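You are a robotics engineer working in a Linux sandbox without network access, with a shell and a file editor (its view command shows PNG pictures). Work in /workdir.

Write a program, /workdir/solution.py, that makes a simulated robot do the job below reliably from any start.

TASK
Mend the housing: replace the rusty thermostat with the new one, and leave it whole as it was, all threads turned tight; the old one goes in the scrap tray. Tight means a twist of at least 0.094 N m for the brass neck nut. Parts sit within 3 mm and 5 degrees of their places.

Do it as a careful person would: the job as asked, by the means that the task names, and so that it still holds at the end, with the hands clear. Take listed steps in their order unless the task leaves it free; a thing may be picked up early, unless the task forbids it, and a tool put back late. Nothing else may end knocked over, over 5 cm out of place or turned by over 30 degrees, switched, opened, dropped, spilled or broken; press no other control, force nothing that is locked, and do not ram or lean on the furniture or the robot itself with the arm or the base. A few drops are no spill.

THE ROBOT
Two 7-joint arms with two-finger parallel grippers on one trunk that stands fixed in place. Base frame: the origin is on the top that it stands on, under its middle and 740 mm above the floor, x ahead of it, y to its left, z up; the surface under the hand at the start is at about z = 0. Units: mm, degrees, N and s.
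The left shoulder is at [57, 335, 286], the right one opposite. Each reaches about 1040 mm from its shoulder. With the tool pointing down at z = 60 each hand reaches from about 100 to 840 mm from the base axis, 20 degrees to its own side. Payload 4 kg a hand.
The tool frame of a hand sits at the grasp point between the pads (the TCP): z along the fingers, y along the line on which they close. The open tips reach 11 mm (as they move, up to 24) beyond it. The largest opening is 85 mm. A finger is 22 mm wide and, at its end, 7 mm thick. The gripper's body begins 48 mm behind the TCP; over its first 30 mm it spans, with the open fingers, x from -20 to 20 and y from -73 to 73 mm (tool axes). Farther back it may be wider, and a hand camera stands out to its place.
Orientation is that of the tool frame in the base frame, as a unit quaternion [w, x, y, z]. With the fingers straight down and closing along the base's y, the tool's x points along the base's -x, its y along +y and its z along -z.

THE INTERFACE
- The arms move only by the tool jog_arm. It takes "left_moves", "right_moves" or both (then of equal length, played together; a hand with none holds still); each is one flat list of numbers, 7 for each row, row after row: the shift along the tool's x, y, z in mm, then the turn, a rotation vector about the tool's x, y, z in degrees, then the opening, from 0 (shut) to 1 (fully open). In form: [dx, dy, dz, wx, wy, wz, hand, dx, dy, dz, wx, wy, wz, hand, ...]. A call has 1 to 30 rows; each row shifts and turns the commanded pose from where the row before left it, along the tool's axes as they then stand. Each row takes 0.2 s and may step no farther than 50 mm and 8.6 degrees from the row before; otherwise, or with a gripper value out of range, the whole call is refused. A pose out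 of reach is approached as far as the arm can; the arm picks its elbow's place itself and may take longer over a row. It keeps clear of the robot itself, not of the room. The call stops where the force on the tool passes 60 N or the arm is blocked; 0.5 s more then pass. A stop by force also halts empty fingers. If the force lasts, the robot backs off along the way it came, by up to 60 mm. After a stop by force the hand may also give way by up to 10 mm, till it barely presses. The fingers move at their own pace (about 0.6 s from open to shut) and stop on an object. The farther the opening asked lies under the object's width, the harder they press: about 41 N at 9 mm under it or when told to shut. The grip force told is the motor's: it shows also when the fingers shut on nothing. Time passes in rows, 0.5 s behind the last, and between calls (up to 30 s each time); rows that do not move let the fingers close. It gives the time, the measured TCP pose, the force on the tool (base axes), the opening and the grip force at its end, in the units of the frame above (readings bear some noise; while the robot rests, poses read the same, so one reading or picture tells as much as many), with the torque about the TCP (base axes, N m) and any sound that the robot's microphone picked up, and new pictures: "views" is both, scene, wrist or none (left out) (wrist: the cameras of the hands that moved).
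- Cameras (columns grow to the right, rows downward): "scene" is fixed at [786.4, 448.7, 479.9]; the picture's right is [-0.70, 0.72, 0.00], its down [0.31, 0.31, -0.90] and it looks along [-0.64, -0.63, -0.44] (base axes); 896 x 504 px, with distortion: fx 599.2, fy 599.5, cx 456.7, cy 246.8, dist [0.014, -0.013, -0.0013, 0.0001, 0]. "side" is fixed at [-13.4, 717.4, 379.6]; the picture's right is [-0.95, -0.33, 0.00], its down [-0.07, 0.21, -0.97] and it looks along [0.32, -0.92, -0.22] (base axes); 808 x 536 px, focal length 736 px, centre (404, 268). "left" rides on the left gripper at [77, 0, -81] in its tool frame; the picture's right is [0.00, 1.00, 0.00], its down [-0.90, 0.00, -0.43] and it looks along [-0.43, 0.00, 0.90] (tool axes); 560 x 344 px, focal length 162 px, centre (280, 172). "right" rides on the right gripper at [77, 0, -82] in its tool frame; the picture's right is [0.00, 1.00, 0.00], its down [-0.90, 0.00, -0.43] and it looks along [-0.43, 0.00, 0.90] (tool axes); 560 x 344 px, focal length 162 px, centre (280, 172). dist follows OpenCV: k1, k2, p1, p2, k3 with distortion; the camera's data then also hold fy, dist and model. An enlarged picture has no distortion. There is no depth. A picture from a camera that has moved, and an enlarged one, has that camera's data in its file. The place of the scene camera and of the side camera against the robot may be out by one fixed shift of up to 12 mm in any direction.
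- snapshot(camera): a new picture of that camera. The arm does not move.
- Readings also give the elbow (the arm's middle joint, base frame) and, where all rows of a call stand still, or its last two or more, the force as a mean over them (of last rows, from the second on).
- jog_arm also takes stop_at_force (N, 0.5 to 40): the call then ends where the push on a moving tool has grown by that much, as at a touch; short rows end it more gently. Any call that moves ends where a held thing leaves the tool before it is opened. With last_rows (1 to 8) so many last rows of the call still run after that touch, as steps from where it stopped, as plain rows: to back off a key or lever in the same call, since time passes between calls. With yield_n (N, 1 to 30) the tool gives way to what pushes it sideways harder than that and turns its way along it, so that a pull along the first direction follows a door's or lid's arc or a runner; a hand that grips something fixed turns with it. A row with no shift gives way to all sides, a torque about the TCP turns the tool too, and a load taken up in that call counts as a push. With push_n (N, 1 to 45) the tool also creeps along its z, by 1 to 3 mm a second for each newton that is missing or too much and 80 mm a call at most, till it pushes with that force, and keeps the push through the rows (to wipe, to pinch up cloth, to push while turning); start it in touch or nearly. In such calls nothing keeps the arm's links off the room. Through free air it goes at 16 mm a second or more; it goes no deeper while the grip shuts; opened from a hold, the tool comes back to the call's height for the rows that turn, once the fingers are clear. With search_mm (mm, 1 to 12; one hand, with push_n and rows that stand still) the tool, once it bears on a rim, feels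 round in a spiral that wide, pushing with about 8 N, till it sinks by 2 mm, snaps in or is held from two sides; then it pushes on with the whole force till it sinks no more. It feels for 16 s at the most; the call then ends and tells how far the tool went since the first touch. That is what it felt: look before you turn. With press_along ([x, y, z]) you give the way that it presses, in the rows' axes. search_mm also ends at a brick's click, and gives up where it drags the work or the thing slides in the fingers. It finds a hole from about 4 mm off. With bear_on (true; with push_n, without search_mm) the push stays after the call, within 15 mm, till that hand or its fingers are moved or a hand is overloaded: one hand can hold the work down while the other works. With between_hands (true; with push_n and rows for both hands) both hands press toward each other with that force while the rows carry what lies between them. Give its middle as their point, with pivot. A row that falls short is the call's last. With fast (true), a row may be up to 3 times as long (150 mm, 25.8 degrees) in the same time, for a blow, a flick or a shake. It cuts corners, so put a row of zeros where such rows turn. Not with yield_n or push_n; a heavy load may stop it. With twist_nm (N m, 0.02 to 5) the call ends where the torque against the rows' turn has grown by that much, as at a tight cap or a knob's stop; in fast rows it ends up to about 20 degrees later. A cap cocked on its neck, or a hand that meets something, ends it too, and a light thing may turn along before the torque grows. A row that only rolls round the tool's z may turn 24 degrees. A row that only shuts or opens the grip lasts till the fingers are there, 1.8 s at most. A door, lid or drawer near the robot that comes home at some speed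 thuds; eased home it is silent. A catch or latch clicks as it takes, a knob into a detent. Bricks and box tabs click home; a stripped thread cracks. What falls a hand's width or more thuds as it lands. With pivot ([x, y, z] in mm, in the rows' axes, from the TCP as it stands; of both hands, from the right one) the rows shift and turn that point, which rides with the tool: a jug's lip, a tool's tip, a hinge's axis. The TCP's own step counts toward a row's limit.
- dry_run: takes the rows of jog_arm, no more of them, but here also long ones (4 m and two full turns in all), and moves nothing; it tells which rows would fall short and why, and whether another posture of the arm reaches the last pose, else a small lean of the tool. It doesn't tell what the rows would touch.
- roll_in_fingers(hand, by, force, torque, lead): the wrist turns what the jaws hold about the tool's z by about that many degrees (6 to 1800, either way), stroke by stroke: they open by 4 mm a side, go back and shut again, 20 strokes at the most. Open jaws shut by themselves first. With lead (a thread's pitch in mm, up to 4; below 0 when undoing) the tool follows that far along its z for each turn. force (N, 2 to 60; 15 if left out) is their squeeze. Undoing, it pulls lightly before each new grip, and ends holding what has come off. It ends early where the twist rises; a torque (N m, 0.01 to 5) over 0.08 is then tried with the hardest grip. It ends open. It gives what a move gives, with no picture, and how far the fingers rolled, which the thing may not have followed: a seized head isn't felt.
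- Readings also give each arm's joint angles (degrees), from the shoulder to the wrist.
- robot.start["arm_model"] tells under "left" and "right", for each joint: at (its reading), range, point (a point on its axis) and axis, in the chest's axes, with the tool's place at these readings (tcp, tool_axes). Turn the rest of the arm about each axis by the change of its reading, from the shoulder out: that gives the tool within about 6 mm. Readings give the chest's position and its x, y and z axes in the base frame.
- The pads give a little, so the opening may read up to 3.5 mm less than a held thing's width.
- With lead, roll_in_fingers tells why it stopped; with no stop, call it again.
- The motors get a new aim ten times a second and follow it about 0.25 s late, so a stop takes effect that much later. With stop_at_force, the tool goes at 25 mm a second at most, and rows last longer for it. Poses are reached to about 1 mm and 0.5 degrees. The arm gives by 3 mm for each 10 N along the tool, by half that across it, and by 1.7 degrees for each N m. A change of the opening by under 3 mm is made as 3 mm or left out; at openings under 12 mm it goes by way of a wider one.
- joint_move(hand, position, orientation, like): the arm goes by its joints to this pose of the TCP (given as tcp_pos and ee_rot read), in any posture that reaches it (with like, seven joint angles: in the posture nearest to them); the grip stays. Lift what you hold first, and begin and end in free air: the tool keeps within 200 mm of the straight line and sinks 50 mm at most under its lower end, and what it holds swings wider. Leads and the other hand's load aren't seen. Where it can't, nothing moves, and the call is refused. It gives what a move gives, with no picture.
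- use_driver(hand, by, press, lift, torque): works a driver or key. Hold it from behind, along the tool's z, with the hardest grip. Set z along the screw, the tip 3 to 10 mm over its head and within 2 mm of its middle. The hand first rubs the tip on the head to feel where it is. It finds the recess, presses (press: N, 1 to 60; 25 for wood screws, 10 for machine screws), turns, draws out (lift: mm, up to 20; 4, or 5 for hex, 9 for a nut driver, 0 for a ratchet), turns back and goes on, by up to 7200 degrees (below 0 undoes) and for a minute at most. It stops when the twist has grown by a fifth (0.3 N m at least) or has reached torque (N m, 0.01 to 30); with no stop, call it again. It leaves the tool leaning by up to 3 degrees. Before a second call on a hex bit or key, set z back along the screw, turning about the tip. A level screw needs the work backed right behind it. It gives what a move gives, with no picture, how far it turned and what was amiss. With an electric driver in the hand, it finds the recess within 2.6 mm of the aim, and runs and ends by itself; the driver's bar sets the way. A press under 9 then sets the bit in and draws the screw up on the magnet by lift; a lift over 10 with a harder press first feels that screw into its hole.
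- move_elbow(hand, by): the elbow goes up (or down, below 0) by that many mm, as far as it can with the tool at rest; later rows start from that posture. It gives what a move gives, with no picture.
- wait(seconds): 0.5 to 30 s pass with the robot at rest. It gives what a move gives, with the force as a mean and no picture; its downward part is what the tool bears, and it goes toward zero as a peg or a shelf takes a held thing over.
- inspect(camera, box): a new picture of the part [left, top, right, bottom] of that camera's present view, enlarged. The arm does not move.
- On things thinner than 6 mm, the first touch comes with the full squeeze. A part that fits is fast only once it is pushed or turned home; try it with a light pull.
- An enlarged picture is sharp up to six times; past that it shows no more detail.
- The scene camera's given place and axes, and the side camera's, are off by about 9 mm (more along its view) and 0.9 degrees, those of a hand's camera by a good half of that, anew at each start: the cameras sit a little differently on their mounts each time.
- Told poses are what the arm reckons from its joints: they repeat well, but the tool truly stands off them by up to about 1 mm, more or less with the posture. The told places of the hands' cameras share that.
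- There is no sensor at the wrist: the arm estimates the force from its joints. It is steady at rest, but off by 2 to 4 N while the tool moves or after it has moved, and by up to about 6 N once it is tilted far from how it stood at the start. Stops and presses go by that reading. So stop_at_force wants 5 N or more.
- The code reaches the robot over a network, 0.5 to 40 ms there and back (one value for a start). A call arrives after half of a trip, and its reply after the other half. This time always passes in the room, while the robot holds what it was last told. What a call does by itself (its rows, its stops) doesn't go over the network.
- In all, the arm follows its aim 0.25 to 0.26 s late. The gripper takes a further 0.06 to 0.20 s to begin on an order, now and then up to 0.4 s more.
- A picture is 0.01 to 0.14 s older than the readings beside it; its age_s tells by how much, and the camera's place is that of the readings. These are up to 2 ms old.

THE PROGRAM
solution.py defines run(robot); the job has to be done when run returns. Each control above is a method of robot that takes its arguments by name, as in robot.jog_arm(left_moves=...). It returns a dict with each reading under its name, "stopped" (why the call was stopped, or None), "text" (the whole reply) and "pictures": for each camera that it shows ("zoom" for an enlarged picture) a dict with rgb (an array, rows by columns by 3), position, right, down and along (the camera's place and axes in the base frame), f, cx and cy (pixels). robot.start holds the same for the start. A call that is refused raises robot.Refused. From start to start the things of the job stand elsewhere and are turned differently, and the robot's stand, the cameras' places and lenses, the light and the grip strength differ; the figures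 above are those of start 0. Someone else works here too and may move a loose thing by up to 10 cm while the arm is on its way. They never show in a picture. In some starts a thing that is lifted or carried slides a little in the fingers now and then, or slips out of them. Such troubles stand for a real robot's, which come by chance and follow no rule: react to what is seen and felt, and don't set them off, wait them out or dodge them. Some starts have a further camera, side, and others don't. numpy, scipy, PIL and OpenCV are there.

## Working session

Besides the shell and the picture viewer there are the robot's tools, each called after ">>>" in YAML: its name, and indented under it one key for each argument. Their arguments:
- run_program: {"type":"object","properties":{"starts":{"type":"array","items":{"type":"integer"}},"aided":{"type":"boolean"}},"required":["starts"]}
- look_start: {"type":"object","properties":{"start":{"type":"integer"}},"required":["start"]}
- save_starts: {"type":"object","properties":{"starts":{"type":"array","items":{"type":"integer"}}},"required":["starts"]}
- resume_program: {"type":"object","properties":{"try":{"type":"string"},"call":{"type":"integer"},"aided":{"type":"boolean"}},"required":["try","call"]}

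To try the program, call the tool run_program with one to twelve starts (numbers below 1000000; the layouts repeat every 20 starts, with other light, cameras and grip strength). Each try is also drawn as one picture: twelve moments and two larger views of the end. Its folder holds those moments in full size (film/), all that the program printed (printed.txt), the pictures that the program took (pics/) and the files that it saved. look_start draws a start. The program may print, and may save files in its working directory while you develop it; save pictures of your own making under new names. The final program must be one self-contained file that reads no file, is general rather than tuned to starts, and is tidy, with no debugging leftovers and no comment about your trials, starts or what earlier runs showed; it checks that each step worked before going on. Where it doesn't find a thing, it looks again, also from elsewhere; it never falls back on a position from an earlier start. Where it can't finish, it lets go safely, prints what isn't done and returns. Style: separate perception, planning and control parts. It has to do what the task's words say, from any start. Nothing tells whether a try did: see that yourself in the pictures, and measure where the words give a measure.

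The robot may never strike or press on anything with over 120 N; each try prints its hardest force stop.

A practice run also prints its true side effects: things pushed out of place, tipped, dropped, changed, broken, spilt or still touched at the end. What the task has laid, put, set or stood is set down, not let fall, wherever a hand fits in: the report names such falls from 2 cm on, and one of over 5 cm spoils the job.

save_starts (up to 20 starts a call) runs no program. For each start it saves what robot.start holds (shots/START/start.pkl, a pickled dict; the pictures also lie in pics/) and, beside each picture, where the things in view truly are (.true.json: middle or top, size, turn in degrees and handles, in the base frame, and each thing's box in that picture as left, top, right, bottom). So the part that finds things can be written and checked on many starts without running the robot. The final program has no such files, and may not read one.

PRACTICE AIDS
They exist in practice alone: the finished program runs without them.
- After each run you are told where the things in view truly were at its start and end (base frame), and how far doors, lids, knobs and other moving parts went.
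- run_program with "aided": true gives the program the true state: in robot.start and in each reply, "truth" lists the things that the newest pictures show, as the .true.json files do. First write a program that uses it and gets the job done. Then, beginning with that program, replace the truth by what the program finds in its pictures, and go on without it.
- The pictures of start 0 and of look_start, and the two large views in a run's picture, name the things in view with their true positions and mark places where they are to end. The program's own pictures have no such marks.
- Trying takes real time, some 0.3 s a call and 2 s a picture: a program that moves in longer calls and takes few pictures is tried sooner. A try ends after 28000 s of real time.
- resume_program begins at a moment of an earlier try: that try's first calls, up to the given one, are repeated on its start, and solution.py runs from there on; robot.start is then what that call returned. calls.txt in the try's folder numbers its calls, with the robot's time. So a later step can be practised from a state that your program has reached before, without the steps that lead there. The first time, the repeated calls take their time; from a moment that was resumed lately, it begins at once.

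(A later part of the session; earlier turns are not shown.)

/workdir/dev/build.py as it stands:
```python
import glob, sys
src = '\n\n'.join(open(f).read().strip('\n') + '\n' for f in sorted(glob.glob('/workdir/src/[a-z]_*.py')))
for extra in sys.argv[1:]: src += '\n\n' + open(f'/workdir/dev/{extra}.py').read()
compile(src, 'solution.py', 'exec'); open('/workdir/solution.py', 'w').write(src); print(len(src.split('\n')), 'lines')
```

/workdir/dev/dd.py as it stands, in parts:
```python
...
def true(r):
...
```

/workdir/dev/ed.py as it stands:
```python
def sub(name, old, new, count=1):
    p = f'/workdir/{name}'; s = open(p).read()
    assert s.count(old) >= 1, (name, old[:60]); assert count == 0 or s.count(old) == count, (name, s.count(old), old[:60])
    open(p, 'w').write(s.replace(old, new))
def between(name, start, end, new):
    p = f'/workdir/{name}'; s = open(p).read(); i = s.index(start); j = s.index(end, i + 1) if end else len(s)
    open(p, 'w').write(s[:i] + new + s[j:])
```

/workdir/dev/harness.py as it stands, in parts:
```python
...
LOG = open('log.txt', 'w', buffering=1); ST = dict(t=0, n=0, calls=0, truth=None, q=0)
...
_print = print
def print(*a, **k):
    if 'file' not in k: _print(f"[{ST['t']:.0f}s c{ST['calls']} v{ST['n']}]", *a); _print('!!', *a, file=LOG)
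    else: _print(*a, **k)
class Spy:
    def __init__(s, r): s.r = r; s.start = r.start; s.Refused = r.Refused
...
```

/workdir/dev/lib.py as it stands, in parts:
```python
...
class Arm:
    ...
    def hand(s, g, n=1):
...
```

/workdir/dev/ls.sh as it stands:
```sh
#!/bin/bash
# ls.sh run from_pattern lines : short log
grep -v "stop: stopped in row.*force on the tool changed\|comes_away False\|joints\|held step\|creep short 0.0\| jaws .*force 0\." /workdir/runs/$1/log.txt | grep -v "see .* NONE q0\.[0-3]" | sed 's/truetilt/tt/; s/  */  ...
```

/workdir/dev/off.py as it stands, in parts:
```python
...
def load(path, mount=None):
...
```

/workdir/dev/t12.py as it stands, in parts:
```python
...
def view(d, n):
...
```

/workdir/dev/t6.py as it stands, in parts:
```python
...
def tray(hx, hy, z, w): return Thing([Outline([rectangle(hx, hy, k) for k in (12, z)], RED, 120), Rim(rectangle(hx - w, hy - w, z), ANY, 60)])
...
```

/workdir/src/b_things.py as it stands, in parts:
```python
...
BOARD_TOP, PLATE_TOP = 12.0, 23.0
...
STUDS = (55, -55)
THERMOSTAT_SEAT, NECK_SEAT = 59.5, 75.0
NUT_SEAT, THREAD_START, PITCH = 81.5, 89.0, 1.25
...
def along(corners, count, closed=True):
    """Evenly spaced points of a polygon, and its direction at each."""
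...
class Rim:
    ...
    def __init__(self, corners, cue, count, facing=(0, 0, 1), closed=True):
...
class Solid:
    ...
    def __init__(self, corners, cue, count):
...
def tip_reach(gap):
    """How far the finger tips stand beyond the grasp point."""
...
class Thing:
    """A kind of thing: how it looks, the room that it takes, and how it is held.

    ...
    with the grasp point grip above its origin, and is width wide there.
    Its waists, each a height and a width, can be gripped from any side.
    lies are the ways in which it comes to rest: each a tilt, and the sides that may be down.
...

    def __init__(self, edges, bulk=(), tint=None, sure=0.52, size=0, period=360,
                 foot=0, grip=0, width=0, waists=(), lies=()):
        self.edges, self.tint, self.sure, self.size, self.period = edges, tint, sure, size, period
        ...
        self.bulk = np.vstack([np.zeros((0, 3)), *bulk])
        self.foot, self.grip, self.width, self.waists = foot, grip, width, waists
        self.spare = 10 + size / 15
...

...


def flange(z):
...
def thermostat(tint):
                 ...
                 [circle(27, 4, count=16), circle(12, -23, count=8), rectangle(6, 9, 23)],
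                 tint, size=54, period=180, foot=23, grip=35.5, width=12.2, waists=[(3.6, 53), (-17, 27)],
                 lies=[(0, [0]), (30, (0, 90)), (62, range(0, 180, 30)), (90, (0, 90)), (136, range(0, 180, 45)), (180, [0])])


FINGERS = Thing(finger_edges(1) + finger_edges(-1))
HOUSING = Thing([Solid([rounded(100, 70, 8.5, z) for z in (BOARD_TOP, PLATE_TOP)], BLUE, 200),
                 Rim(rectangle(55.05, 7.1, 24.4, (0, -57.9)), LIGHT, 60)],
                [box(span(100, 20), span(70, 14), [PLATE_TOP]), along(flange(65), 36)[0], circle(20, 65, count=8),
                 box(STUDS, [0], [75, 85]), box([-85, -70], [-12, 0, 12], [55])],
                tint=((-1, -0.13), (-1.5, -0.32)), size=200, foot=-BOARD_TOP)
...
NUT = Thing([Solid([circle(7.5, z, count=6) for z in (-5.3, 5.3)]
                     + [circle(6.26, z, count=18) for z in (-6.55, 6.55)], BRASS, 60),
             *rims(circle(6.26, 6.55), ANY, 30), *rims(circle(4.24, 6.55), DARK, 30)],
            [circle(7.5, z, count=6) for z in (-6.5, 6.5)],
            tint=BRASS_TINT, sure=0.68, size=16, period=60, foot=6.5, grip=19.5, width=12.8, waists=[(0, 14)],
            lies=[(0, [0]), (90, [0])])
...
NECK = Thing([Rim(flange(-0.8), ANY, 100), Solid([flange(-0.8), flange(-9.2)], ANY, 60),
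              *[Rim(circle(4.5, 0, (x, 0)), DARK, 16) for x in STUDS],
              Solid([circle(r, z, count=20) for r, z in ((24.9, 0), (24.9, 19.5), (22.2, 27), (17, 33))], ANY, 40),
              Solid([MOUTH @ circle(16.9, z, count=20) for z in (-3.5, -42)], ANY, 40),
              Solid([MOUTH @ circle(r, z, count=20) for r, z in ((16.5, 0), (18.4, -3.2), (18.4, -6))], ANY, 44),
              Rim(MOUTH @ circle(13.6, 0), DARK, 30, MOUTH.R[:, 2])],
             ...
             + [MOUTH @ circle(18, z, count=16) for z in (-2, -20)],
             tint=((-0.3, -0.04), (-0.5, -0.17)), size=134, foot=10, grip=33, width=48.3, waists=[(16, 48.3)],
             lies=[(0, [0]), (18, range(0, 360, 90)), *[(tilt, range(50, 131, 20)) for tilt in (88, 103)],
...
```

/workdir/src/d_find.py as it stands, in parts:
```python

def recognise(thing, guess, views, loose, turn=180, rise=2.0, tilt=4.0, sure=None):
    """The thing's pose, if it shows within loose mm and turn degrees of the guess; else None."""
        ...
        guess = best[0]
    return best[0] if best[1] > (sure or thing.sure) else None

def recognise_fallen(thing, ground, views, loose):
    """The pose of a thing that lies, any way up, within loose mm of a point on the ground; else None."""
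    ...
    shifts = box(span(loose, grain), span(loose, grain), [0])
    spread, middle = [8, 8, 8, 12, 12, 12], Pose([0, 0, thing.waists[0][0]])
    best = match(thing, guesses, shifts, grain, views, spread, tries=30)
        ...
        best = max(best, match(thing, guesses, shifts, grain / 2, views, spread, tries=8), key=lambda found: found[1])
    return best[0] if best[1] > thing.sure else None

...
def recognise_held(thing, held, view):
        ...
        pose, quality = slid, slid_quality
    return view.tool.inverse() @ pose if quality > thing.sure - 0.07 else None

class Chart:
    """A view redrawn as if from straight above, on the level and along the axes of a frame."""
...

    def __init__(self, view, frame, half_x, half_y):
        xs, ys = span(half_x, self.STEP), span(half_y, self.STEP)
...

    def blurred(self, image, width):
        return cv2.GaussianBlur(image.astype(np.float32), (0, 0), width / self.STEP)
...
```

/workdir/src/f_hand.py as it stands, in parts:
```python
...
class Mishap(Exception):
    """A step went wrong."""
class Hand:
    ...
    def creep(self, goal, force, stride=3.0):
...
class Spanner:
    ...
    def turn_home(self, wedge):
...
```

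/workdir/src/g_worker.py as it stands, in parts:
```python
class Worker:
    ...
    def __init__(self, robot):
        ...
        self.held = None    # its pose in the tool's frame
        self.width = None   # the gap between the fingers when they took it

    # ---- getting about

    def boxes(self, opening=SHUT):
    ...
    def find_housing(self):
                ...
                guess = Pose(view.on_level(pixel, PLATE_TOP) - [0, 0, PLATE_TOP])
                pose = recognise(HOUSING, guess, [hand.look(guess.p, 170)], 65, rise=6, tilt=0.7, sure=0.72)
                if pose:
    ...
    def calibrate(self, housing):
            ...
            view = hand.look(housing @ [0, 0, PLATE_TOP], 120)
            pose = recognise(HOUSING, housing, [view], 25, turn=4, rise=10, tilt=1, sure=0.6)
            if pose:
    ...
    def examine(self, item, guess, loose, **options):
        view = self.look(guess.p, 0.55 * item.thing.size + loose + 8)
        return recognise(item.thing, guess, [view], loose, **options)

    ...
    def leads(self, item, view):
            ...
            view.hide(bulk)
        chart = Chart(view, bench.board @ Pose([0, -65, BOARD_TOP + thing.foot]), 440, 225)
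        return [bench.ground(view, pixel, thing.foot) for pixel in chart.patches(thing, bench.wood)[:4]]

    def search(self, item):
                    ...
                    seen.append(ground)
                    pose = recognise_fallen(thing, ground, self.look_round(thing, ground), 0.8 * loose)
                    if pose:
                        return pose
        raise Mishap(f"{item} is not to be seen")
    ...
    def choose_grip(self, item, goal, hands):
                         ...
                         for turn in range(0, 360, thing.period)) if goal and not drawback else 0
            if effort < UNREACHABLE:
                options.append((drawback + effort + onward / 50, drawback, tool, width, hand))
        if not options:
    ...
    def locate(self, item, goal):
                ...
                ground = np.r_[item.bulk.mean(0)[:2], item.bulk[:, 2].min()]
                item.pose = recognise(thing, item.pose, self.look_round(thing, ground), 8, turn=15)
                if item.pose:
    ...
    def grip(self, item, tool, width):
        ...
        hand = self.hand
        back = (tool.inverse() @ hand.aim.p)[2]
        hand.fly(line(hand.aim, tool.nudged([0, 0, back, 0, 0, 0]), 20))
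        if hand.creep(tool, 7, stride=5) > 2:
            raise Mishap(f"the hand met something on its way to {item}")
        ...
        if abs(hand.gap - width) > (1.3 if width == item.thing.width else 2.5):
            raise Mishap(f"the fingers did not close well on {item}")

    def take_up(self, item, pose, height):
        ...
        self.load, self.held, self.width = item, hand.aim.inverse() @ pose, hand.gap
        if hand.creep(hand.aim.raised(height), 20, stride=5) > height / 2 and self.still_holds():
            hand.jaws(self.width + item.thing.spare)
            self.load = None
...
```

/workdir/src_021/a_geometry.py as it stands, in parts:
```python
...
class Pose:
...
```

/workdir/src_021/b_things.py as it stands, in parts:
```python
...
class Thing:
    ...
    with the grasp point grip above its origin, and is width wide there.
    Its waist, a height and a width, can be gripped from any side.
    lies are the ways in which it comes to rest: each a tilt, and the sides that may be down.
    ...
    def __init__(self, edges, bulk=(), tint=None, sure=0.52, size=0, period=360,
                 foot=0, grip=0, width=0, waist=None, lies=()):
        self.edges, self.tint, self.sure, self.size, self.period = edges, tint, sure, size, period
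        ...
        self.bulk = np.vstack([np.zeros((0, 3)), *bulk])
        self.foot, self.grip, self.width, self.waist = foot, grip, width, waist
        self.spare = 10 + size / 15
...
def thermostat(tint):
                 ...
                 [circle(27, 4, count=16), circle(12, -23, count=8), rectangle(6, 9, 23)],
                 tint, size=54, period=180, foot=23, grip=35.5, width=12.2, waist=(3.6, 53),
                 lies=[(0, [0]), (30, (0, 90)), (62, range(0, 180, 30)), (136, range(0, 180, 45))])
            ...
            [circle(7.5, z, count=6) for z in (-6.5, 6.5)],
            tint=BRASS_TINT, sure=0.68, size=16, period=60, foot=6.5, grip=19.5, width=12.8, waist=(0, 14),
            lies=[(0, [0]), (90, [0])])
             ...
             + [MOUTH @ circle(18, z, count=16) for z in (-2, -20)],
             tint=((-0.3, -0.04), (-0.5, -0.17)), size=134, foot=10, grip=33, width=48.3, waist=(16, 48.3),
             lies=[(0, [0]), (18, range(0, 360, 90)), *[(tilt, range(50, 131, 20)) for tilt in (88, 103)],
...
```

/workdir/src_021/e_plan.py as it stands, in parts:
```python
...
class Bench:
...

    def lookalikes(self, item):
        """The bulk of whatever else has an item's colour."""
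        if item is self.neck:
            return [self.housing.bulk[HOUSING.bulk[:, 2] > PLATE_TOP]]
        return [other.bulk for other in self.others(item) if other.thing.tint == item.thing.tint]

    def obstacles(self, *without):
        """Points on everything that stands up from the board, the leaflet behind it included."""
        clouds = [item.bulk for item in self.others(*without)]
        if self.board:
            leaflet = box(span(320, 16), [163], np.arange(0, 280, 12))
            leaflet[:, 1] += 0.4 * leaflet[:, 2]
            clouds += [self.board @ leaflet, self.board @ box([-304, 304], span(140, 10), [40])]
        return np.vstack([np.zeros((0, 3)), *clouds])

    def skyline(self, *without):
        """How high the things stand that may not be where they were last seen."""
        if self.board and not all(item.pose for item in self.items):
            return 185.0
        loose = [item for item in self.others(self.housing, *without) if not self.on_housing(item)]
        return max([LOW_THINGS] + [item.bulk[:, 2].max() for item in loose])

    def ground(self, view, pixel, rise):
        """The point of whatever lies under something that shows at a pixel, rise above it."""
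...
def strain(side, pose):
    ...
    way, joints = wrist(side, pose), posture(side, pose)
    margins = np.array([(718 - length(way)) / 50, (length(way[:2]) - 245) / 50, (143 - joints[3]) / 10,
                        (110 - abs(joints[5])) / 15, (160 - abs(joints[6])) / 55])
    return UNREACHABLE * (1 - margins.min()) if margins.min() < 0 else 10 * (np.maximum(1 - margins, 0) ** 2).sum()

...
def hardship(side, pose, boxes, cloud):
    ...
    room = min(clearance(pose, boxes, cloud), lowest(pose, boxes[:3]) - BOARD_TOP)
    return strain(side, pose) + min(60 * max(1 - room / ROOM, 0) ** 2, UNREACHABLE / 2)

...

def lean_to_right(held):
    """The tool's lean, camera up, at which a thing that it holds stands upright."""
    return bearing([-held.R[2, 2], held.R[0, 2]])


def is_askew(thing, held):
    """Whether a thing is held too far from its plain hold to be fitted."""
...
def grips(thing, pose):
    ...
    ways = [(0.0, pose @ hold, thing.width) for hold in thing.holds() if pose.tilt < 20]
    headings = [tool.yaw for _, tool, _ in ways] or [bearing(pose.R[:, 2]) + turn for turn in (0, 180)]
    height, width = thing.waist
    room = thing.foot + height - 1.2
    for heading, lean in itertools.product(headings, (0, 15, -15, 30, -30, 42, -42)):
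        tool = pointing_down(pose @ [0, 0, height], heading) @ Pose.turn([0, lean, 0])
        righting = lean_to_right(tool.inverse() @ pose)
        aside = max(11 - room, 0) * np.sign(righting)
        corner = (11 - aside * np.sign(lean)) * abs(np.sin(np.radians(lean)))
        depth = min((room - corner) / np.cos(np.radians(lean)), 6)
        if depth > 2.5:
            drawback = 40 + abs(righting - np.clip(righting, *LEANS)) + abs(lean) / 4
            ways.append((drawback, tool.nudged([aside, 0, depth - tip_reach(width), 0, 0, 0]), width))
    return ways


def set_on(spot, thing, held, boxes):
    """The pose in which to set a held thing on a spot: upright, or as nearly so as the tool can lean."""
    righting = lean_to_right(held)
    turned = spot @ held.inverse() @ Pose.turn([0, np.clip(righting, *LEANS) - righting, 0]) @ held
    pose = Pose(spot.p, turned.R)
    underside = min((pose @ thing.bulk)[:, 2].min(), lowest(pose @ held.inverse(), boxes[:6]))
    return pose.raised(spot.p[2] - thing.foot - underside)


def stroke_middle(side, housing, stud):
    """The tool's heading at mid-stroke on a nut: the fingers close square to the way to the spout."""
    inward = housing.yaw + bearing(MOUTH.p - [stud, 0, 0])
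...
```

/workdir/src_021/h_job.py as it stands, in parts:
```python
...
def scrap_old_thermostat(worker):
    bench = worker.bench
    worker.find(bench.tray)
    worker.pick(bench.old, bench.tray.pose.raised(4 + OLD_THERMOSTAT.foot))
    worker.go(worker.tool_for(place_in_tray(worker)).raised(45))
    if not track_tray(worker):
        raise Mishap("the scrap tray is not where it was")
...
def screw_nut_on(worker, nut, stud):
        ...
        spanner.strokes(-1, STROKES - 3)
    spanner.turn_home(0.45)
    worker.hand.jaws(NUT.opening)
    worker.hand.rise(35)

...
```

```bash
cd /workdir && grep -h "see scrap tray\|see water housing" runs/02[12]*/log.txt | grep " ok " | awk '{for(i=1;i<=NF;i++) if($i ~ /^q0/) print $5, $i}' | sort | awk '{c[$1]++; if(c[$1]<=4) print}' | tr '\n' ' '; python - <<'E'
import sys; sys.path.insert(0,'dev')
from ed import *
B='src/b_things.py'
sub(B, "waists=[(3.6, 53), (-17, 27)]", "waist=(3.6, 53)")
sub(B, "waists=[(0, 14)]", "waist=(0, 14)")
sub(B, "waists=[(16, 48.3)]", "waist=(16, 48.3)")
sub(B, "waists=(), lies=()", "waist=None, lies=()")
sub(B, "self.width, self.waists = foot, grip, width, waists", "self.width, self.waist = foot, grip, width, waist")
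sub(B, "Its waists, each a height and a width, can be gripped from any side.", "Its waist, a height and a width, can be gripped from any side.")
sub('src/d_find.py', "thing.waists[0][0]", "thing.waist[0]")
sub(B, "tint=None, sure=0.52", "tint=None, sure=0.6")
sub(B, """lies=[(0, [0]), (30, (0, 90)), (62, range(0, 180, 30)), (90, (0, 90)), (136, range(0, 180, 45)), (180, [0])])""",
 """lies=[(0, [0]), (30, (0, 90)), (62, range(0, 180, 30)), (90, (0, 90)), (136, range(0, 180, 45)),
                       (180, [0])])""")
sub(B, """[box(span(100, 20), span(70, 14), [PLATE_TOP]), along(flange(65), 36)[0], circle(20, 65, count=8),
                 box(STUDS, [0], [75, 85]), box([-85, -70], [-12, 0, 12], [55])],""",
 """[along(rectangle(100, 70, PLATE_TOP), 90)[0], rectangle(88, 58, 29), along(rectangle(46, 40, 34), 32)[0],
                 along(flange(65), 48)[0], circle(20, 65, count=8), box(STUDS, [0], [75, 85]),
                 box([-85, -78, -70], [-10, 0, 10], [52])],""")
sub(B, "FINGERS = Thing(", """# What stands on and behind the board, in the board's frame: a block, two rails and the leaflet.
FIXTURES = [box(span(24, 8) - 200, span(24, 8) + 77, [BOARD_TOP, 42]),
            *[box([x - 9, x + 9], span(140, 10), [BOARD_TOP, 32]) for x in (-301, 301)]]
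LEAFLET = np.vstack([box(span(320, 16), [163 + 0.4 * z], [z]) for z in range(0, 280, 12)])

FINGERS = Thing(""")
D='src/d_find.py'
sub(D, "def recognise(thing, guess, views, loose, turn=180, rise=2.0, tilt=4.0, sure=None):", "def recognise(thing, guess, views, loose, turn=180, rise=2.0, tilt=4.0, doubt=0.0):")
sub(D, "return best[0] if best[1] > (sure or thing.sure) else None", "return best[0] if best[1] > thing.sure + doubt else None")
sub(D, "return best[0] if best[1] > thing.sure else None", "return best[0] if best[1] > thing.sure - 0.08 else None")
sub(D, "quality > thing.sure - 0.07", "quality > thing.sure - 0.13")
between(D, "    def __init__(self, view, frame, half_x, half_y):", "    def blurred", '''    def __init__(self, view, frame, half_x, half_y, enlargements=()):
        xs, ys = span(half_x, self.STEP), span(half_y, self.STEP)
        self.points = (frame @ box(xs, ys, [0])).reshape(len(xs), len(ys), 3)
        self.pixels = view.project(self.points)
        self.shown = view.shows(self.pixels)
        self.log = view.read(view.log, self.pixels)
        for sharp in enlargements:
            pixels = sharp.project(self.points)
            self.log = np.where(sharp.shows(pixels)[..., None], sharp.read(sharp.log, pixels), self.log)
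        self.tint = self.log[..., :2] - self.log[..., 1:]

''')
P='src/e_plan.py'
between(P, "    def lookalikes", "    def skyline", '''    def lookalikes(self, item):
        """The bulk of whatever else has an item's colour."""
        if item is self.neck:
            return [self.housing.bulk[HOUSING.bulk[:, 2] > 30], self.board @ LEAFLET]
        twins = [other.pose @ (1.3 * other.thing.bulk) for other in self.others(item)
                 if other.thing.tint == item.thing.tint]
        return twins + [self.board @ fixture for fixture in FIXTURES if item in self.nuts]

    def vetted(self, item, pose):
        """A pose that was found for an item; None if it is that of something else with the same outline."""
        places = [other.pose.p for other in self.others(item, self.housing, self.tray)]
        if item is self.neck:
            places.append(self.housing.pose @ [0, 0, NECK_SEAT - NECK.foot])
        return pose if pose and all(length(pose.p - place) > 6 for place in places) else None

    def obstacles(self, *without):
        """Points on everything that stands up from the table."""
        clouds = [item.bulk for item in self.others(*without)]
        if self.board:
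            clouds += [self.board @ cloud for cloud in (LEAFLET, *FIXTURES)]
        return np.vstack([np.zeros((0, 3)), *clouds])

''')
between(P, "    margins = np.array(", "    return UNREACHABLE * (1 - margins", '''    from_other_shoulder = length((way + shoulder(side) * [0, 2, 0])[:2])
    margins = np.array([(718 - length(way)) / 50, (length(way[:2]) - 245) / 50, (from_other_shoulder - 200) / 30,
                        (143 - joints[3]) / 10, (110 - abs(joints[5])) / 15, (160 - abs(joints[6])) / 55])
''')
sub(P, "min(60 * max(1 - room / ROOM, 0) ** 2, UNREACHABLE / 2)", "min(60 * max(1 - room / ROOM, 0) ** 2 + 30 * max(1 - room, 0), UNREACHABLE / 2)")
between(P, "def lean_to_right", "def is_askew", '''def lean_to_right(held):
    """The tool's lean, camera up, at which a thing that it holds stands upright; 0 for one held by its ends."""
    return bearing([-held.R[2, 2], held.R[0, 2]]) if abs(held.R[1, 2]) < 0.7 else 0.0


''')
between(P, "    headings = [tool.yaw", "def stroke_middle", '''    headings = [tool.yaw for _, tool, _ in ways] or [bearing(pose.R[:, 2]) + turn
                                                     for turn in range(0, 360, 90 if thing is NUT else 180)]
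    height, width = thing.waist
    room = thing.foot + height - 1.2
    for heading, lean in itertools.product(headings, (0, 15, -15, 30, -30, 42, -42)):
        tool = pointing_down(pose @ [0, 0, height], heading) @ Pose.turn([0, lean, 0])
        held = tool.inverse() @ pose
        righting = lean_to_right(held)
        aside = max(11 - room, 0) * np.sign(righting or lean)
        corner = (11 - aside * np.sign(lean)) * abs(np.sin(np.radians(lean)))
        depth = min((room - corner) / np.cos(np.radians(lean)), 6)
        if depth > 2.5:
            drawback = 40 + abs(righting - np.clip(righting, *LEANS)) + 70 * abs(held.R[1, 2]) + abs(lean) / 4
            ways.append((drawback, tool.nudged([aside, 0, depth - tip_reach(width), 0, 0, 0]), width))
    return ways


def set_on(spot, thing, held, boxes):
    """The pose in which to set a held thing on a spot: upright, or as nearly so as the tool can lean."""
    righted = pointing_down(spot.p, 0) @ Pose.turn([0, np.clip(lean_to_right(held), *LEANS), 0]) @ held
    pose = Pose.level(spot.p, spot.yaw - righted.yaw) @ Pose(R=righted.R)
    underside = min((pose @ thing.bulk)[:, 2].min(), lowest(pose @ held.inverse(), boxes[:6]))
    return pose.raised(spot.p[2] - thing.foot - underside)


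''')
W='src/g_worker.py'
sub(W, "        self.width = None   # the gap between the fingers when they took it\n", "        self.width = None   # the gap between the fingers when they took it\n        self.missed = []    # the tool's poses in the grips that have failed since the last good one\n")
sub(W, "rise=6, tilt=0.7, sure=0.72)", "rise=6, tilt=0.7, doubt=0.12)")
sub(W, "turn=4, rise=10, tilt=1, sure=0.6)", "turn=4, rise=10, tilt=1)")
sub(W, "        return recognise(item.thing, guess, [view], loose, **options)", "        return self.bench.vetted(item, recognise(item.thing, guess, [view], loose, **options))")
sub(W, """        chart = Chart(view, bench.board @ Pose([0, -65, BOARD_TOP + thing.foot]), 440, 225)
""", """        parts = bench.board @ box([-170, 170], [-130, 70], [BOARD_TOP]) if thing is NUT else []
        chart = Chart(view, bench.board @ Pose([0, -65, BOARD_TOP + thing.foot]), 440, 225,
                      [self.hand.look(part, 120) for part in parts])
""")
sub(W, """                    pose = recognise_fallen(thing, ground, self.look_round(thing, ground), 0.8 * loose)
                    if pose:
""", """                    pose = recognise_fallen(thing, ground, self.look_round(thing, ground), 0.8 * loose)
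                    if self.bench.vetted(item, pose):
""")
sub(W, """            if effort < UNREACHABLE:
                options.append((drawback + effort + onward / 50, drawback, tool, width, hand))""",
"""            misses = sum(length(tool.step_to(missed)) < 12 for missed in self.missed)
            if effort < UNREACHABLE:
                options.append((drawback + effort + onward / 50 + 30 * misses ** 3, drawback, tool, width, hand))""")
sub(W, "self.look_round(thing, ground), 8, turn=15)", "self.look_round(thing, ground), 8, turn=15, doubt=-0.08)")
sub(W, """        back = (tool.inverse() @ hand.aim.p)[2]
""", """        back = (tool.inverse() @ hand.aim.p)[2]
        self.missed.append(tool)
""")
sub(W, """            raise Mishap(f"the fingers did not close well on {item}")
""", """            item.pose = item.pose if item.thing is NUT and self.bench.on_housing(item) else None
            raise Mishap(f"the fingers did not close well on {item}")
        self.missed.clear()
""".replace("            item.pose = item.pose if item.thing is NUT and self.bench.on_housing(item) else None\n", ""))
sub(W, """        if hand.creep(hand.aim.raised(height), 20, stride=5) > height / 2 and self.still_holds():
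            hand.jaws""", """        if hand.creep(hand.aim.raised(height), 20, stride=5) > height / 2 and hand.gap > self.width - 3:
            hand.jaws""")
J='src/h_job.py'
sub(J, "    worker.find(bench.tray)\n    worker.pick(bench.old", "    worker.find(bench.tray)\n    if worker.missed and bench.old.pose and in_tray(bench):\n        return\n    worker.pick(bench.old")
sub(J, "    spanner.turn_home(0.45)\n", "    spanner.turn_home(0.45)\n    nut.pose = worker.bench.on_stud(stud, NUT_SEAT)\n")
sub(J, "tries=8", "tries=10")
E
cd dev; python t19.py;  python t20.py neck; python t20.py nut; python t20.py nut false; python t20.py neck false
```

```text
scrap q0.74 scrap q0.75 scrap q0.76 scrap q0.76 water q0.74 water q0.76 water q0.76 water q0.76 new thermostat [(0, 136), (2, 1), (99, 3)] mean leads 3.0
scrap tray [(0, 150)] mean leads 1.0
nut [(0, 166), (2, 1), (99, 27)] mean leads 1.1
outlet neck [(0, 37), (1, 10), (2, 2), (3, 1)] mean leads 3.8
rusty thermostat [(0, 48)] mean leads 2.0
201 v32 out q0.76 12/12 e1 13s | 204 v32 out q0.75 88/88 e0 12s | 208 v34 out q0.63 104/104 e1 12s | 213 v32 out q0.67 102/102 e1 13s | 
 4 of 4
200 v21 bra q0.79 90/90 e1 2s | 202 v28 bra q0.95 90/90 e1 2s | 203 v21 bra q0.81 1/180 e1 BAD 2s | 203 v28 bra q0.90 0/180 e1 BAD 2s | 204 v21 bra q0.92 90/90 e1 2s | 207 v21 bra q0.87 90/90 e1 2s | 207 v28 bra q0.91 90/90 e1 2s | 208 v21 bra q0.91 90/90 e0 2s | 210 v28 bra q0.89 90/90 e1 2s | 218 v28 bra q0.95 90/90 e0 2s | 305 v33 bra q0.80 90/90 e0 2s | 306 v81 bra q0.95 90/90 e1 2s | 317 v26 bra q0.93 90/90 e1 2s | 317 v40 bra q0.89 90/90 e1 2s | 317 v67 bra q0.91 90/90 e0 2s | 317 v229 bra q0.79 90/90 e1 2s | 
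 14 of 16
0.25 0.22 0.22 0.25 0.27 
 0 of 5
0.42 0.37 
 0 of 2
```

```bash
cd /workdir && ls shots | tr '\n' ' '; cat > dev/t22.py <<'E'
from t12 import *
import json
exec(open('/workdir/src/g_worker.py').read())
class R: pass
for s in range(20):
    r = R(); r.start = pickle.load(open(f'/workdir/shots/{s}/start.pkl', 'rb')); r.start.setdefault('stopped', None)
    T = {}
    for f in glob.glob(f'/workdir/shots/{s}/**/*.true.json', recursive=True):
        j = json.load(open(f)); j = j if isinstance(j, list) else j.get('things', j)
        for t in j:
            if 'centre' in t: T[t['name']] = t
    w = Worker(r); b = w.bench; H = T['water housing']; b.furnish(Pose.level([*H['centre'][:2], 0], H['yaw']))
    b.tray.pose = b.board @ Pose([205, 50, 12]); N = T.get('new thermostat')
    if N: b.new.pose = Pose.level(N['centre'], N['yaw'])
    b.nuts[0].pose = b.board @ Pose([150, -75, 18.5]); b.nuts[1].pose = b.board @ Pose([-150, -75, 18.5]); out = []
    for it in (b.neck, b.old, b.new):
        if it.pose:
            d, tool, width, hand = w.choose_grip(it, None, w.hands); bx = hand_boxes(width + it.thing.spare)
            out.append(f'{it.name[:3]} {hand.side[0]} d{d:.0f} room {clearance(tool, bx, b.obstacles(it)):.0f} str {strain(hand.side, tool):.0f}')
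        if it is not b.new: it.pose = b.tray.pose.raised(27) if it is b.old else b.board @ Pose([-200, -75, 22])
    print(s, *out, sep=' | ')
E
cd dev && python t22.py
```

```text
0 1 10 11 12 13 14 15 16 17 18 19 2 3 4 5 6 7 8 9 0 | out l d0 room 9 str 0 | rus l d0 room 7 str 0 | new l d0 room 33 str 0
1 | out l d0 room 9 str 0 | rus l d0 room 7 str 0 | new l d0 room 15 str 0
2 | out l d0 room 9 str 1 | rus l d0 room 7 str 1 | new l d0 room 43 str 0
3 | out l d0 room 9 str 0 | rus l d0 room 7 str 0 | new l d0 room 16 str 0
4 | out l d0 room 9 str 0 | rus l d0 room 7 str 0 | new l d0 room 15 str 1
5 | out l d0 room 9 str 0 | rus l d0 room 7 str 0 | new l d0 room 55 str 0
6 | out l d0 room 9 str 1 | rus l d0 room 7 str 1 | new l d0 room 6 str 3
7 | out l d0 room 9 str 0 | rus l d0 room 7 str 0 | new l d0 room 30 str 0
8 | out l d0 room 9 str 0 | rus l d0 room 7 str 0 | new l d0 room 24 str 0
9 | out l d0 room 9 str 0 | rus l d0 room 7 str 0 | new l d0 room 16 str 0
10 | out l d0 room 9 str 0 | rus l d0 room 7 str 0 | new l d0 room 58 str 0
11 | out l d0 room 9 str 0 | rus l d0 room 7 str 0 | new l d0 room 19 str 0
12 | out l d0 room 9 str 0 | rus l d0 room 7 str 0 | new l d44 room 1 str 2
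13 | out l d0 room 9 str 0 | rus l d0 room 7 str 0 | new l d0 room 51 str 2
14 | out l d0 room 9 str 0 | rus l d0 room 7 str 0 | new l d0 room 45 str 0
15 | out l d0 room 9 str 0 | rus l d0 room 7 str 0 | new l d0 room 16 str 10
16 | out l d0 room 9 str 1 | rus l d0 room 7 str 1 | new l d0 room 10 str 0
17 | out l d0 room 9 str 0 | rus l d0 room 7 str 0 | new l d0 room 7 str 6
18 | out l d0 room 9 str 0 | rus l d0 room 7 str 0 | new l d0 room 22 str 0
19 | out l d0 room 9 str 0 | rus l d0 room 7 str 0 | new l d0 room 38 str 0
```

```bash
cd /workdir && dev/ls.sh 021_start112 'fit the new' 8; sed -i 's|(160 - abs(joints\[6\])) / 55|(171 - abs(joints[6])) / 66|' src/e_plan.py && cd dev && python t22.py | grep "^12\|^15\|^17\|^6 "; cd .. && python dev/build.py harness inject
```

```text
367 ===== fit the new th
367 choose_grip left drawback 0 [414 297 70] yaw -168 lean 0 width 12.2
377 go l [413 297 100] yaw -168 lean 0 gap 26 j [ 16 25 14 121 -10 35 -6]
377 v37 see new th ok q0.85 [414 298. 34] yaw 101 tilt 0 err [-0 0. -0] -0 tt 0
381 jaws 0 gap 12 force 41.8
383 v38 held new th ok q0.87 [414 298 65] yaw 101 tilt 0 err [-0 0 0] -0 tt 1
388 go l [216 19 136] yaw -179 lean 0 gap 12 j [ 63 20 1 119 -1 41 -62]
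388 v39 see water housing ok q0.96 [216 20 0] yaw -89 tilt 0 err [-0 0 -0] 0 tt 0
388 v40 held new th ok q0.83 [216 19 100] yaw 90 tilt 0 err [ 0 -0 -0] 0 tt 0
6 | out l d0 room 9 str 1 | rus l d0 room 7 str 1 | new l d0 room 6 str 2
12 | out l d0 room 9 str 0 | rus l d0 room 7 str 0 | new l d0 room 15 str 7
15 | out l d0 room 9 str 0 | rus l d0 room 7 str 0 | new l d0 room 16 str 7
17 | out l d0 room 9 str 0 | rus l d0 room 7 str 0 | new l d0 room 7 str 4
1802 lines
```

```bash
cd /workdir && python - <<'E'
import sys; sys.path.insert(0,'dev')
from ed import *
sub('dev/harness.py', """    if 'file' not in k: _print(f"[{ST['t']:.0f}s c{ST['calls']} v{ST['n']}]", *a); _print('!!', *a, file=LOG)""",
"""    if 'file' not in k:
        if str(a[0])[:3] in ('Not', 'The', 'Tra'): _print(str(a[0])[:60 if a[0][0] == 'N' else 2000])
        _print(f"!! {ST['t']:.0f}s v{ST['n']}", *a, file=LOG)""")
E
cat > dev/sum.sh <<'E'
#!/bin/bash
# sum.sh RUN : mishap summary
for d in /workdir/runs/$1_start*; do echo -n "${d##*start}: "; grep "^!!" $d/log.txt | grep -v ": slip$\| end$" | sed 's/^!! //; s/While trying to [^:]*: //; s/INJECT the /+/; s/ gap.*//; s/ H \[ */[/; s/\.\( \|\]\)/\1/g; s/  */ /g; s/thermostat/th/; s/the //g; s/ mm above its seat//; s/ v[0-9]*//; s/hand met something on its way to/MET/; s/nut does not follow fingers/nofollow/; s/N m, //' | cut -c1-70 | tr '\n' ';'; echo; done
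E
chmod +x dev/sum.sh; python dev/build.py harness inject
```

```text
1804 lines
```

>>> run_program:
  starts: [400,401,402,404,405,406,409,412,414,416,417,419]
  aided: true

```text
start 400: the program ran to its end; ended at 986 s after 520 calls; force stops 0; side effects: none; picture: runs/023_start400/film.png
truly, at the start (base frame, mm): new thermostat middle [397.0, 87.0, 35.0], turned -8.0 degrees; outlet neck middle [218.0, 20.0, 107.0], turned -90.0 degrees; brass neck nut middle [217.0, 75.0, 81.0], turned -90.0 degrees; brass neck nut middle [217.0, -35.0, 81.0], turned -90.0 degrees; scrap tray top [340.0, -185.0, 16.0], turned -90.0 degrees; thermostat leaflet middle [550.0, 20.0, 133.0], turned -90.0 degrees; scrap tray middle [340.0, -185.0, 26.0], turned -90.0 degrees; thermostat job board middle [290.0, 20.0, 20.0], turned -90.0 degrees; water housing middle [217.0, 20.0, 49.0], turned -90.0 degrees
truly, at the end (base frame, mm): new thermostat middle [217.0, 21.0, 59.0], turned -90.0 degrees; outlet neck middle [219.0, 19.0, 107.0], turned -90.0 degrees; brass neck nut middle [217.0, 75.0, 81.0], turned 9.0 degrees; brass neck nut middle [217.0, -35.0, 81.0], turned -41.0 degrees; rusty thermostat middle [344.0, -191.0, 39.0], turned -91.0 degrees; scrap tray top [340.0, -190.0, 16.0], turned -91.0 degrees; water housing middle [217.0, 20.0, 49.0], turned -90.0 degrees; thermostat leaflet middle [550.0, 20.0, 133.0], turned -90.0 degrees; thermostat job board middle [290.0, 20.0, 20.0], turned -90.0 degrees
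The housing is mended.

start 401: the program ran to its end; ended at 993 s after 549 calls; force stops 0; side effects: none; picture: runs/023_start401/film.png
truly, at the start (base frame, mm): new thermostat middle [398.0, 166.0, 35.0], turned -132.0 degrees; outlet neck middle [218.0, 20.0, 107.0], turned -90.0 degrees; brass neck nut middle [217.0, 75.0, 81.0], turned -90.0 degrees; brass neck nut middle [217.0, -35.0, 81.0], turned -90.0 degrees; scrap tray top [340.0, -185.0, 16.0], turned -90.0 degrees; thermostat leaflet middle [554.0, 10.0, 133.0], turned -90.0 degrees; scrap tray middle [340.0, -185.0, 26.0], turned -90.0 degrees; thermostat job board middle [290.0, 20.0, 20.0], turned -90.0 degrees; water housing middle [217.0, 20.0, 49.0], turned -90.0 degrees
truly, at the end (base frame, mm): new thermostat middle [216.0, 20.0, 59.0], turned -90.0 degrees; outlet neck middle [218.0, 20.0, 107.0], turned -90.0 degrees; brass neck nut middle [217.0, 75.0, 82.0], turned -48.0 degrees; brass neck nut middle [217.0, -35.0, 81.0], turned -158.0 degrees; rusty thermostat middle [339.0, -186.0, 39.0], turned 135.0 degrees; scrap tray top [340.0, -185.0, 16.0], turned -90.0 degrees; water housing middle [217.0, 20.0, 49.0], turned -90.0 degrees; thermostat leaflet middle [554.0, 10.0, 133.0], turned -90.0 degrees; thermostat job board middle [290.0, 20.0, 20.0], turned -90.0 degrees
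The housing is mended.

start 402: the program ran to its end; ended at 1169 s after 675 calls; force stops 0; side effects: none; picture: runs/023_start402/film.png
truly, at the start (base frame, mm): new thermostat middle [395.0, 79.0, 35.0], turned 177.0 degrees; outlet neck middle [268.0, 20.0, 107.0], turned -90.0 degrees; brass neck nut middle [267.0, 75.0, 81.0], turned -90.0 degrees; brass neck nut middle [267.0, -35.0, 81.0], turned -90.0 degrees; scrap tray top [390.0, -185.0, 16.0], turned -90.0 degrees; scrap tray middle [390.0, -185.0, 26.0], turned -90.0 degrees; thermostat leaflet middle [600.0, 20.0, 133.0], turned -90.0 degrees; thermostat job board middle [340.0, 20.0, 20.0], turned -90.0 degrees; water housing middle [267.0, 20.0, 49.0], turned -90.0 degrees
truly, at the end (base frame, mm): new thermostat middle [268.0, 21.0, 59.0], turned 90.0 degrees; outlet neck middle [268.0, 21.0, 107.0], turned -90.0 degrees; brass neck nut middle [267.0, 75.0, 81.0], turned -53.0 degrees; brass neck nut middle [267.0, -35.0, 81.0], turned -44.0 degrees; rusty thermostat middle [390.0, -185.0, 39.0], turned -90.0 degrees; scrap tray top [390.0, -185.0, 16.0], turned -90.0 degrees; water housing middle [267.0, 20.0, 49.0], turned -90.0 degrees; thermostat leaflet middle [600.0, 20.0, 133.0], turned -90.0 degrees; thermostat job board middle [340.0, 20.0, 20.0], turned -90.0 degrees
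The housing is mended.

start 404: the program ran to its end; ended at 821 s after 373 calls; force stops 0; side effects: none; picture: runs/023_start404/film.png
truly, at the start (base frame, mm): new thermostat middle [351.0, 294.0, 35.0], turned 136.0 degrees; outlet neck middle [218.0, 20.0, 107.0], turned -90.0 degrees; brass neck nut middle [217.0, 75.0, 81.0], turned -90.0 degrees; brass neck nut middle [217.0, -35.0, 81.0], turned -90.0 degrees; scrap tray top [340.0, -185.0, 16.0], turned -90.0 degrees; scrap tray middle [340.0, -185.0, 26.0], turned -90.0 degrees; thermostat leaflet middle [550.0, 20.0, 133.0], turned -90.0 degrees; water housing middle [217.0, 20.0, 49.0], turned -90.0 degrees; thermostat job board middle [290.0, 20.0, 20.0], turned -90.0 degrees
truly, at the end (base frame, mm): new thermostat middle [351.0, 294.0, 35.0], turned 136.0 degrees; outlet neck middle [333.0, 10.0, 47.0], turned -99.0 degrees; brass neck nut middle [335.0, 51.0, 19.0], turned -30.0 degrees; brass neck nut middle [215.0, -129.0, 19.0], turned -30.0 degrees; rusty thermostat middle [217.0, 20.0, 59.0], turned -90.0 degrees; scrap tray top [340.0, -185.0, 16.0], turned -90.0 degrees; water housing middle [217.0, 20.0, 49.0], turned -90.0 degrees; thermostat job board middle [290.0, 20.0, 20.0], turned -90.0 degrees; thermostat leaflet middle [550.0, 20.0, 133.0], turned -90.0 degrees
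Not done: take the outlet neck off; put the rusty thermostat

start 405: the program ran to its end; ended at 1572 s after 718 calls; force stops 0; side effects: none; picture: runs/023_start405/film.png
truly, at the start (base frame, mm): new thermostat middle [457.0, 110.0, 35.0], turned 35.0 degrees; outlet neck middle [530.0, -32.0, 107.0], turned 0.0 degrees; brass neck nut middle [475.0, -33.0, 81.0], turned 0.0 degrees; brass neck nut middle [585.0, -33.0, 81.0], turned 0.0 degrees; scrap tray top [735.0, 90.0, 16.0], turned 0.0 degrees; thermostat leaflet middle [493.0, 306.0, 133.0], turned 0.0 degrees; water housing middle [530.0, -33.0, 49.0], turned 0.0 degrees; thermostat job board middle [530.0, 40.0, 20.0], turned 0.0 degrees; scrap tray middle [735.0, 90.0, 26.0], turned 0.0 degrees
truly, at the end (base frame, mm): new thermostat middle [530.0, -33.0, 59.0], turned 0.0 degrees; outlet neck middle [529.0, -32.0, 107.0], turned 0.0 degrees; brass neck nut middle [475.0, -33.0, 81.0], turned -82.0 degrees; brass neck nut middle [585.0, -33.0, 81.0], turned 107.0 degrees; rusty thermostat middle [722.0, 90.0, 39.0], turned 0.0 degrees; scrap tray top [735.0, 90.0, 16.0], turned 0.0 degrees; water housing middle [530.0, -33.0, 49.0], turned 0.0 degrees; thermostat job board middle [530.0, 40.0, 20.0], turned 0.0 degrees; thermostat leaflet middle [493.0, 306.0, 133.0], turned 0.0 degrees
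truly, parts that move: exhaust camshaft turns from 0 (shut) to 360 (open) degrees: -0 at the start, -0 to -0 on the way, -0 at the end; intake camshaft turns from 0 (shut) to 360 (open) degrees: -0 at the start, -0 to -0 on the way, -0 at the end
The housing is mended.

start 406: the program ran to its end; ended at 1044 s after 520 calls; force stops 0; side effects: none; picture: runs/023_start406/film.png
truly, at the start (base frame, mm): new thermostat middle [415.0, 263.0, 36.0], turned -56.0 degrees; outlet neck middle [268.0, 20.0, 107.0], turned -90.0 degrees; brass neck nut middle [267.0, 75.0, 81.0], turned -90.0 degrees; brass neck nut middle [267.0, -35.0, 81.0], turned -90.0 degrees; scrap tray top [390.0, -185.0, 16.0], turned -90.0 degrees; scrap tray middle [390.0, -185.0, 26.0], turned -90.0 degrees; water housing middle [267.0, 20.0, 49.0], turned -90.0 degrees; thermostat job board middle [340.0, 20.0, 20.0], turned -90.0 degrees; thermostat leaflet middle [600.0, 20.0, 133.0], turned -90.0 degrees
truly, at the end (base frame, mm): new thermostat middle [267.0, 20.0, 59.0], turned -90.0 degrees; outlet neck middle [268.0, 19.0, 107.0], turned -90.0 degrees; brass neck nut middle [267.0, 75.0, 81.0], turned 127.0 degrees; brass neck nut middle [267.0, -35.0, 81.0], turned -164.0 degrees; rusty thermostat middle [392.0, -187.0, 39.0], turned -45.0 degrees; scrap tray top [391.0, -186.0, 16.0], turned -90.0 degrees; water housing middle [267.0, 20.0, 49.0], turned -90.0 degrees; thermostat leaflet middle [600.0, 20.0, 133.0], turned -90.0 degrees; thermostat job board middle [340.0, 20.0, 20.0], turned -90.0 degrees
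The housing is mended.

start 409: the program ran to its end; ended at 1169 s after 638 calls; force stops 0; side effects: none; picture: runs/023_start409/film.png
truly, at the start (base frame, mm): new thermostat middle [262.0, 58.0, 35.0], turned -147.0 degrees; outlet neck middle [530.0, -32.0, 107.0], turned 0.0 degrees; brass neck nut middle [475.0, -33.0, 81.0], turned 0.0 degrees; brass neck nut middle [585.0, -33.0, 81.0], turned 0.0 degrees; scrap tray top [735.0, 90.0, 16.0], turned 0.0 degrees; thermostat leaflet middle [530.0, 300.0, 133.0], turned 0.0 degrees; thermostat job board middle [530.0, 40.0, 20.0], turned 0.0 degrees; water housing middle [530.0, -33.0, 49.0], turned 0.0 degrees
truly, at the end (base frame, mm): new thermostat middle [530.0, -33.0, 59.0], turned -180.0 degrees; outlet neck middle [530.0, -32.0, 107.0], turned 0.0 degrees; brass neck nut middle [474.0, -33.0, 81.0], turned 96.0 degrees; brass neck nut middle [584.0, -33.0, 81.0], turned 106.0 degrees; rusty thermostat middle [722.0, 91.0, 39.0], turned 0.0 degrees; scrap tray top [735.0, 90.0, 16.0], turned 0.0 degrees; water housing middle [529.0, -33.0, 49.0], turned 0.0 degrees; thermostat leaflet middle [531.0, 294.0, 133.0], turned 2.0 degrees; thermostat job board middle [530.0, 40.0, 20.0], turned 0.0 degrees
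The housing is mended.

start 412: the program ran to its end; ended at 617 s after 269 calls; force stops 0; side effects: none; picture: runs/023_start412/film.png
truly, at the start (base frame, mm): new thermostat middle [415.0, 298.0, 35.0], turned 102.0 degrees; outlet neck middle [218.0, 20.0, 107.0], turned -90.0 degrees; brass neck nut middle [217.0, 75.0, 81.0], turned -90.0 degrees; brass neck nut middle [217.0, -35.0, 81.0], turned -90.0 degrees; scrap tray top [340.0, -185.0, 16.0], turned -90.0 degrees; thermostat leaflet middle [550.0, 20.0, 133.0], turned -90.0 degrees; scrap tray middle [340.0, -185.0, 26.0], turned -90.0 degrees; thermostat job board middle [290.0, 20.0, 20.0], turned -90.0 degrees; water housing middle [217.0, 20.0, 49.0], turned -90.0 degrees
truly, at the end (base frame, mm): new thermostat middle [415.0, 298.0, 35.0], turned 102.0 degrees; outlet neck middle [218.0, 20.0, 107.0], turned -90.0 degrees; brass neck nut middle [294.0, 62.0, 19.0], turned -90.0 degrees; brass neck nut middle [214.0, -130.0, 19.0], turned -60.0 degrees; scrap tray top [340.0, -185.0, 16.0], turned -90.0 degrees; water housing middle [217.0, 20.0, 49.0], turned -90.0 degrees; thermostat job board middle [290.0, 20.0, 20.0], turned -90.0 degrees; thermostat leaflet middle [550.0, 20.0, 133.0], turned -90.0 degrees; scrap tray middle [340.0, -185.0, 26.0], turned -90.0 degrees
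Not done: take the second nut off; take the outlet neck off;

start 414: the program ran to its end; ended at 845 s after 443 calls; force stops 0; side effects: none; picture: runs/023_start414/film.png
truly, at the start (base frame, mm): new thermostat middle [433.0, 94.0, 35.0], turned 154.0 degrees; outlet neck middle [430.0, -32.0, 107.0], turned 0.0 degrees; brass neck nut middle [375.0, -33.0, 81.0], turned 0.0 degrees; brass neck nut middle [485.0, -33.0, 81.0], turned 0.0 degrees; scrap tray top [635.0, 90.0, 16.0], turned 0.0 degrees; thermostat leaflet middle [430.0, 300.0, 133.0], turned 0.0 degrees; thermostat job board middle [430.0, 40.0, 20.0], turned 0.0 degrees; water housing middle [430.0, -33.0, 49.0], turned 0.0 degrees
truly, at the end (base frame, mm): new thermostat middle [430.0, -34.0, 59.0], turned 180.0 degrees; outlet neck middle [429.0, -33.0, 107.0], turned 0.0 degrees; brass neck nut middle [375.0, -33.0, 82.0], turned 43.0 degrees; brass neck nut middle [485.0, -33.0, 82.0], turned 53.0 degrees; rusty thermostat middle [636.0, 90.0, 39.0], turned 0.0 degrees; scrap tray top [635.0, 90.0, 16.0], turned 0.0 degrees; water housing middle [430.0, -33.0, 49.0], turned 0.0 degrees; thermostat leaflet middle [430.0, 300.0, 133.0], turned 0.0 degrees; thermostat job board middle [430.0, 40.0, 20.0], turned 0.0 degrees
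The housing is mended.

start 416: the program ran to its end; ended at 962 s after 499 calls; force stops 0; side effects: none; picture: runs/023_start416/film.png
truly, at the start (base frame, mm): new thermostat middle [390.0, 266.0, 36.0], turned 171.0 degrees; outlet neck middle [268.0, 20.0, 107.0], turned -90.0 degrees; brass neck nut middle [267.0, 75.0, 81.0], turned -90.0 degrees; brass neck nut middle [267.0, -35.0, 81.0], turned -90.0 degrees; scrap tray top [390.0, -185.0, 16.0], turned -90.0 degrees; thermostat leaflet middle [600.0, 20.0, 133.0], turned -90.0 degrees; scrap tray middle [390.0, -185.0, 26.0], turned -90.0 degrees; water housing middle [267.0, 20.0, 49.0], turned -90.0 degrees; thermostat job board middle [340.0, 20.0, 20.0], turned -90.0 degrees
truly, at the end (base frame, mm): new thermostat middle [267.0, 20.0, 59.0], turned 90.0 degrees; outlet neck middle [267.0, 20.0, 107.0], turned -90.0 degrees; brass neck nut middle [267.0, 75.0, 82.0], turned -103.0 degrees; brass neck nut middle [267.0, -35.0, 82.0], turned -34.0 degrees; rusty thermostat middle [390.0, -185.0, 39.0], turned -90.0 degrees; scrap tray top [390.0, -185.0, 16.0], turned -90.0 degrees; water housing middle [267.0, 20.0, 49.0], turned -90.0 degrees; thermostat leaflet middle [600.0, 20.0, 133.0], turned -90.0 degrees; thermostat job board middle [340.0, 20.0, 20.0], turned -90.0 degrees
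The housing is mended.

start 417: the program ran to its end; ended at 955 s after 568 calls; force stops 0; side effects: none; picture: runs/023_start417/film.png
truly, at the start (base frame, mm): new thermostat middle [408.0, 222.0, 36.0], turned -77.0 degrees; outlet neck middle [218.0, 20.0, 107.0], turned -90.0 degrees; brass neck nut middle [217.0, 75.0, 81.0], turned -90.0 degrees; brass neck nut middle [217.0, -35.0, 81.0], turned -90.0 degrees; scrap tray top [340.0, -185.0, 16.0], turned -90.0 degrees; thermostat leaflet middle [550.0, 20.0, 133.0], turned -90.0 degrees; scrap tray middle [340.0, -185.0, 26.0], turned -90.0 degrees; thermostat job board middle [290.0, 20.0, 20.0], turned -90.0 degrees; water housing middle [217.0, 20.0, 49.0], turned -90.0 degrees
truly, at the end (base frame, mm): new thermostat middle [217.0, 20.0, 59.0], turned -90.0 degrees; outlet neck middle [218.0, 20.0, 107.0], turned -90.0 degrees; brass neck nut middle [217.0, 75.0, 81.0], turned -51.0 degrees; brass neck nut middle [217.0, -35.0, 81.0], turned -102.0 degrees; rusty thermostat middle [340.0, -186.0, 39.0], turned -90.0 degrees; scrap tray top [340.0, -185.0, 16.0], turned -90.0 degrees; water housing middle [217.0, 20.0, 49.0], turned -90.0 degrees; thermostat leaflet middle [550.0, 20.0, 133.0], turned -90.0 degrees; thermostat job board middle [290.0, 20.0, 20.0], turned -90.0 degrees
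The housing is mended.

start 419: the program ran to its end; ended at 633 s after 339 calls; force stops 0; side effects: none; picture: runs/023_start419/film.png
truly, at the start (base frame, mm): new thermostat middle [415.0, 89.0, 35.0], turned 131.0 degrees; outlet neck middle [430.0, -32.0, 107.0], turned 0.0 degrees; brass neck nut middle [375.0, -33.0, 81.0], turned 0.0 degrees; brass neck nut middle [485.0, -33.0, 81.0], turned 0.0 degrees; scrap tray top [635.0, 90.0, 16.0], turned 0.0 degrees; thermostat leaflet middle [411.0, 303.0, 133.0], turned 0.0 degrees; water housing middle [430.0, -33.0, 49.0], turned 0.0 degrees; thermostat job board middle [430.0, 40.0, 20.0], turned 0.0 degrees
truly, at the end (base frame, mm): new thermostat middle [429.0, -33.0, 59.0], turned -180.0 degrees; outlet neck middle [596.0, -40.0, 29.0], turned 80.0 degrees; brass neck nut middle [281.0, -19.0, 19.0], turned 0.0 degrees; brass neck nut middle [280.0, -65.0, 19.0], turned 150.0 degrees; rusty thermostat middle [635.0, 90.0, 39.0], turned 0.0 degrees; scrap tray top [635.0, 90.0, 16.0], turned 0.0 degrees
Not done: fit the outlet neck; screw the first nut on; screw
```

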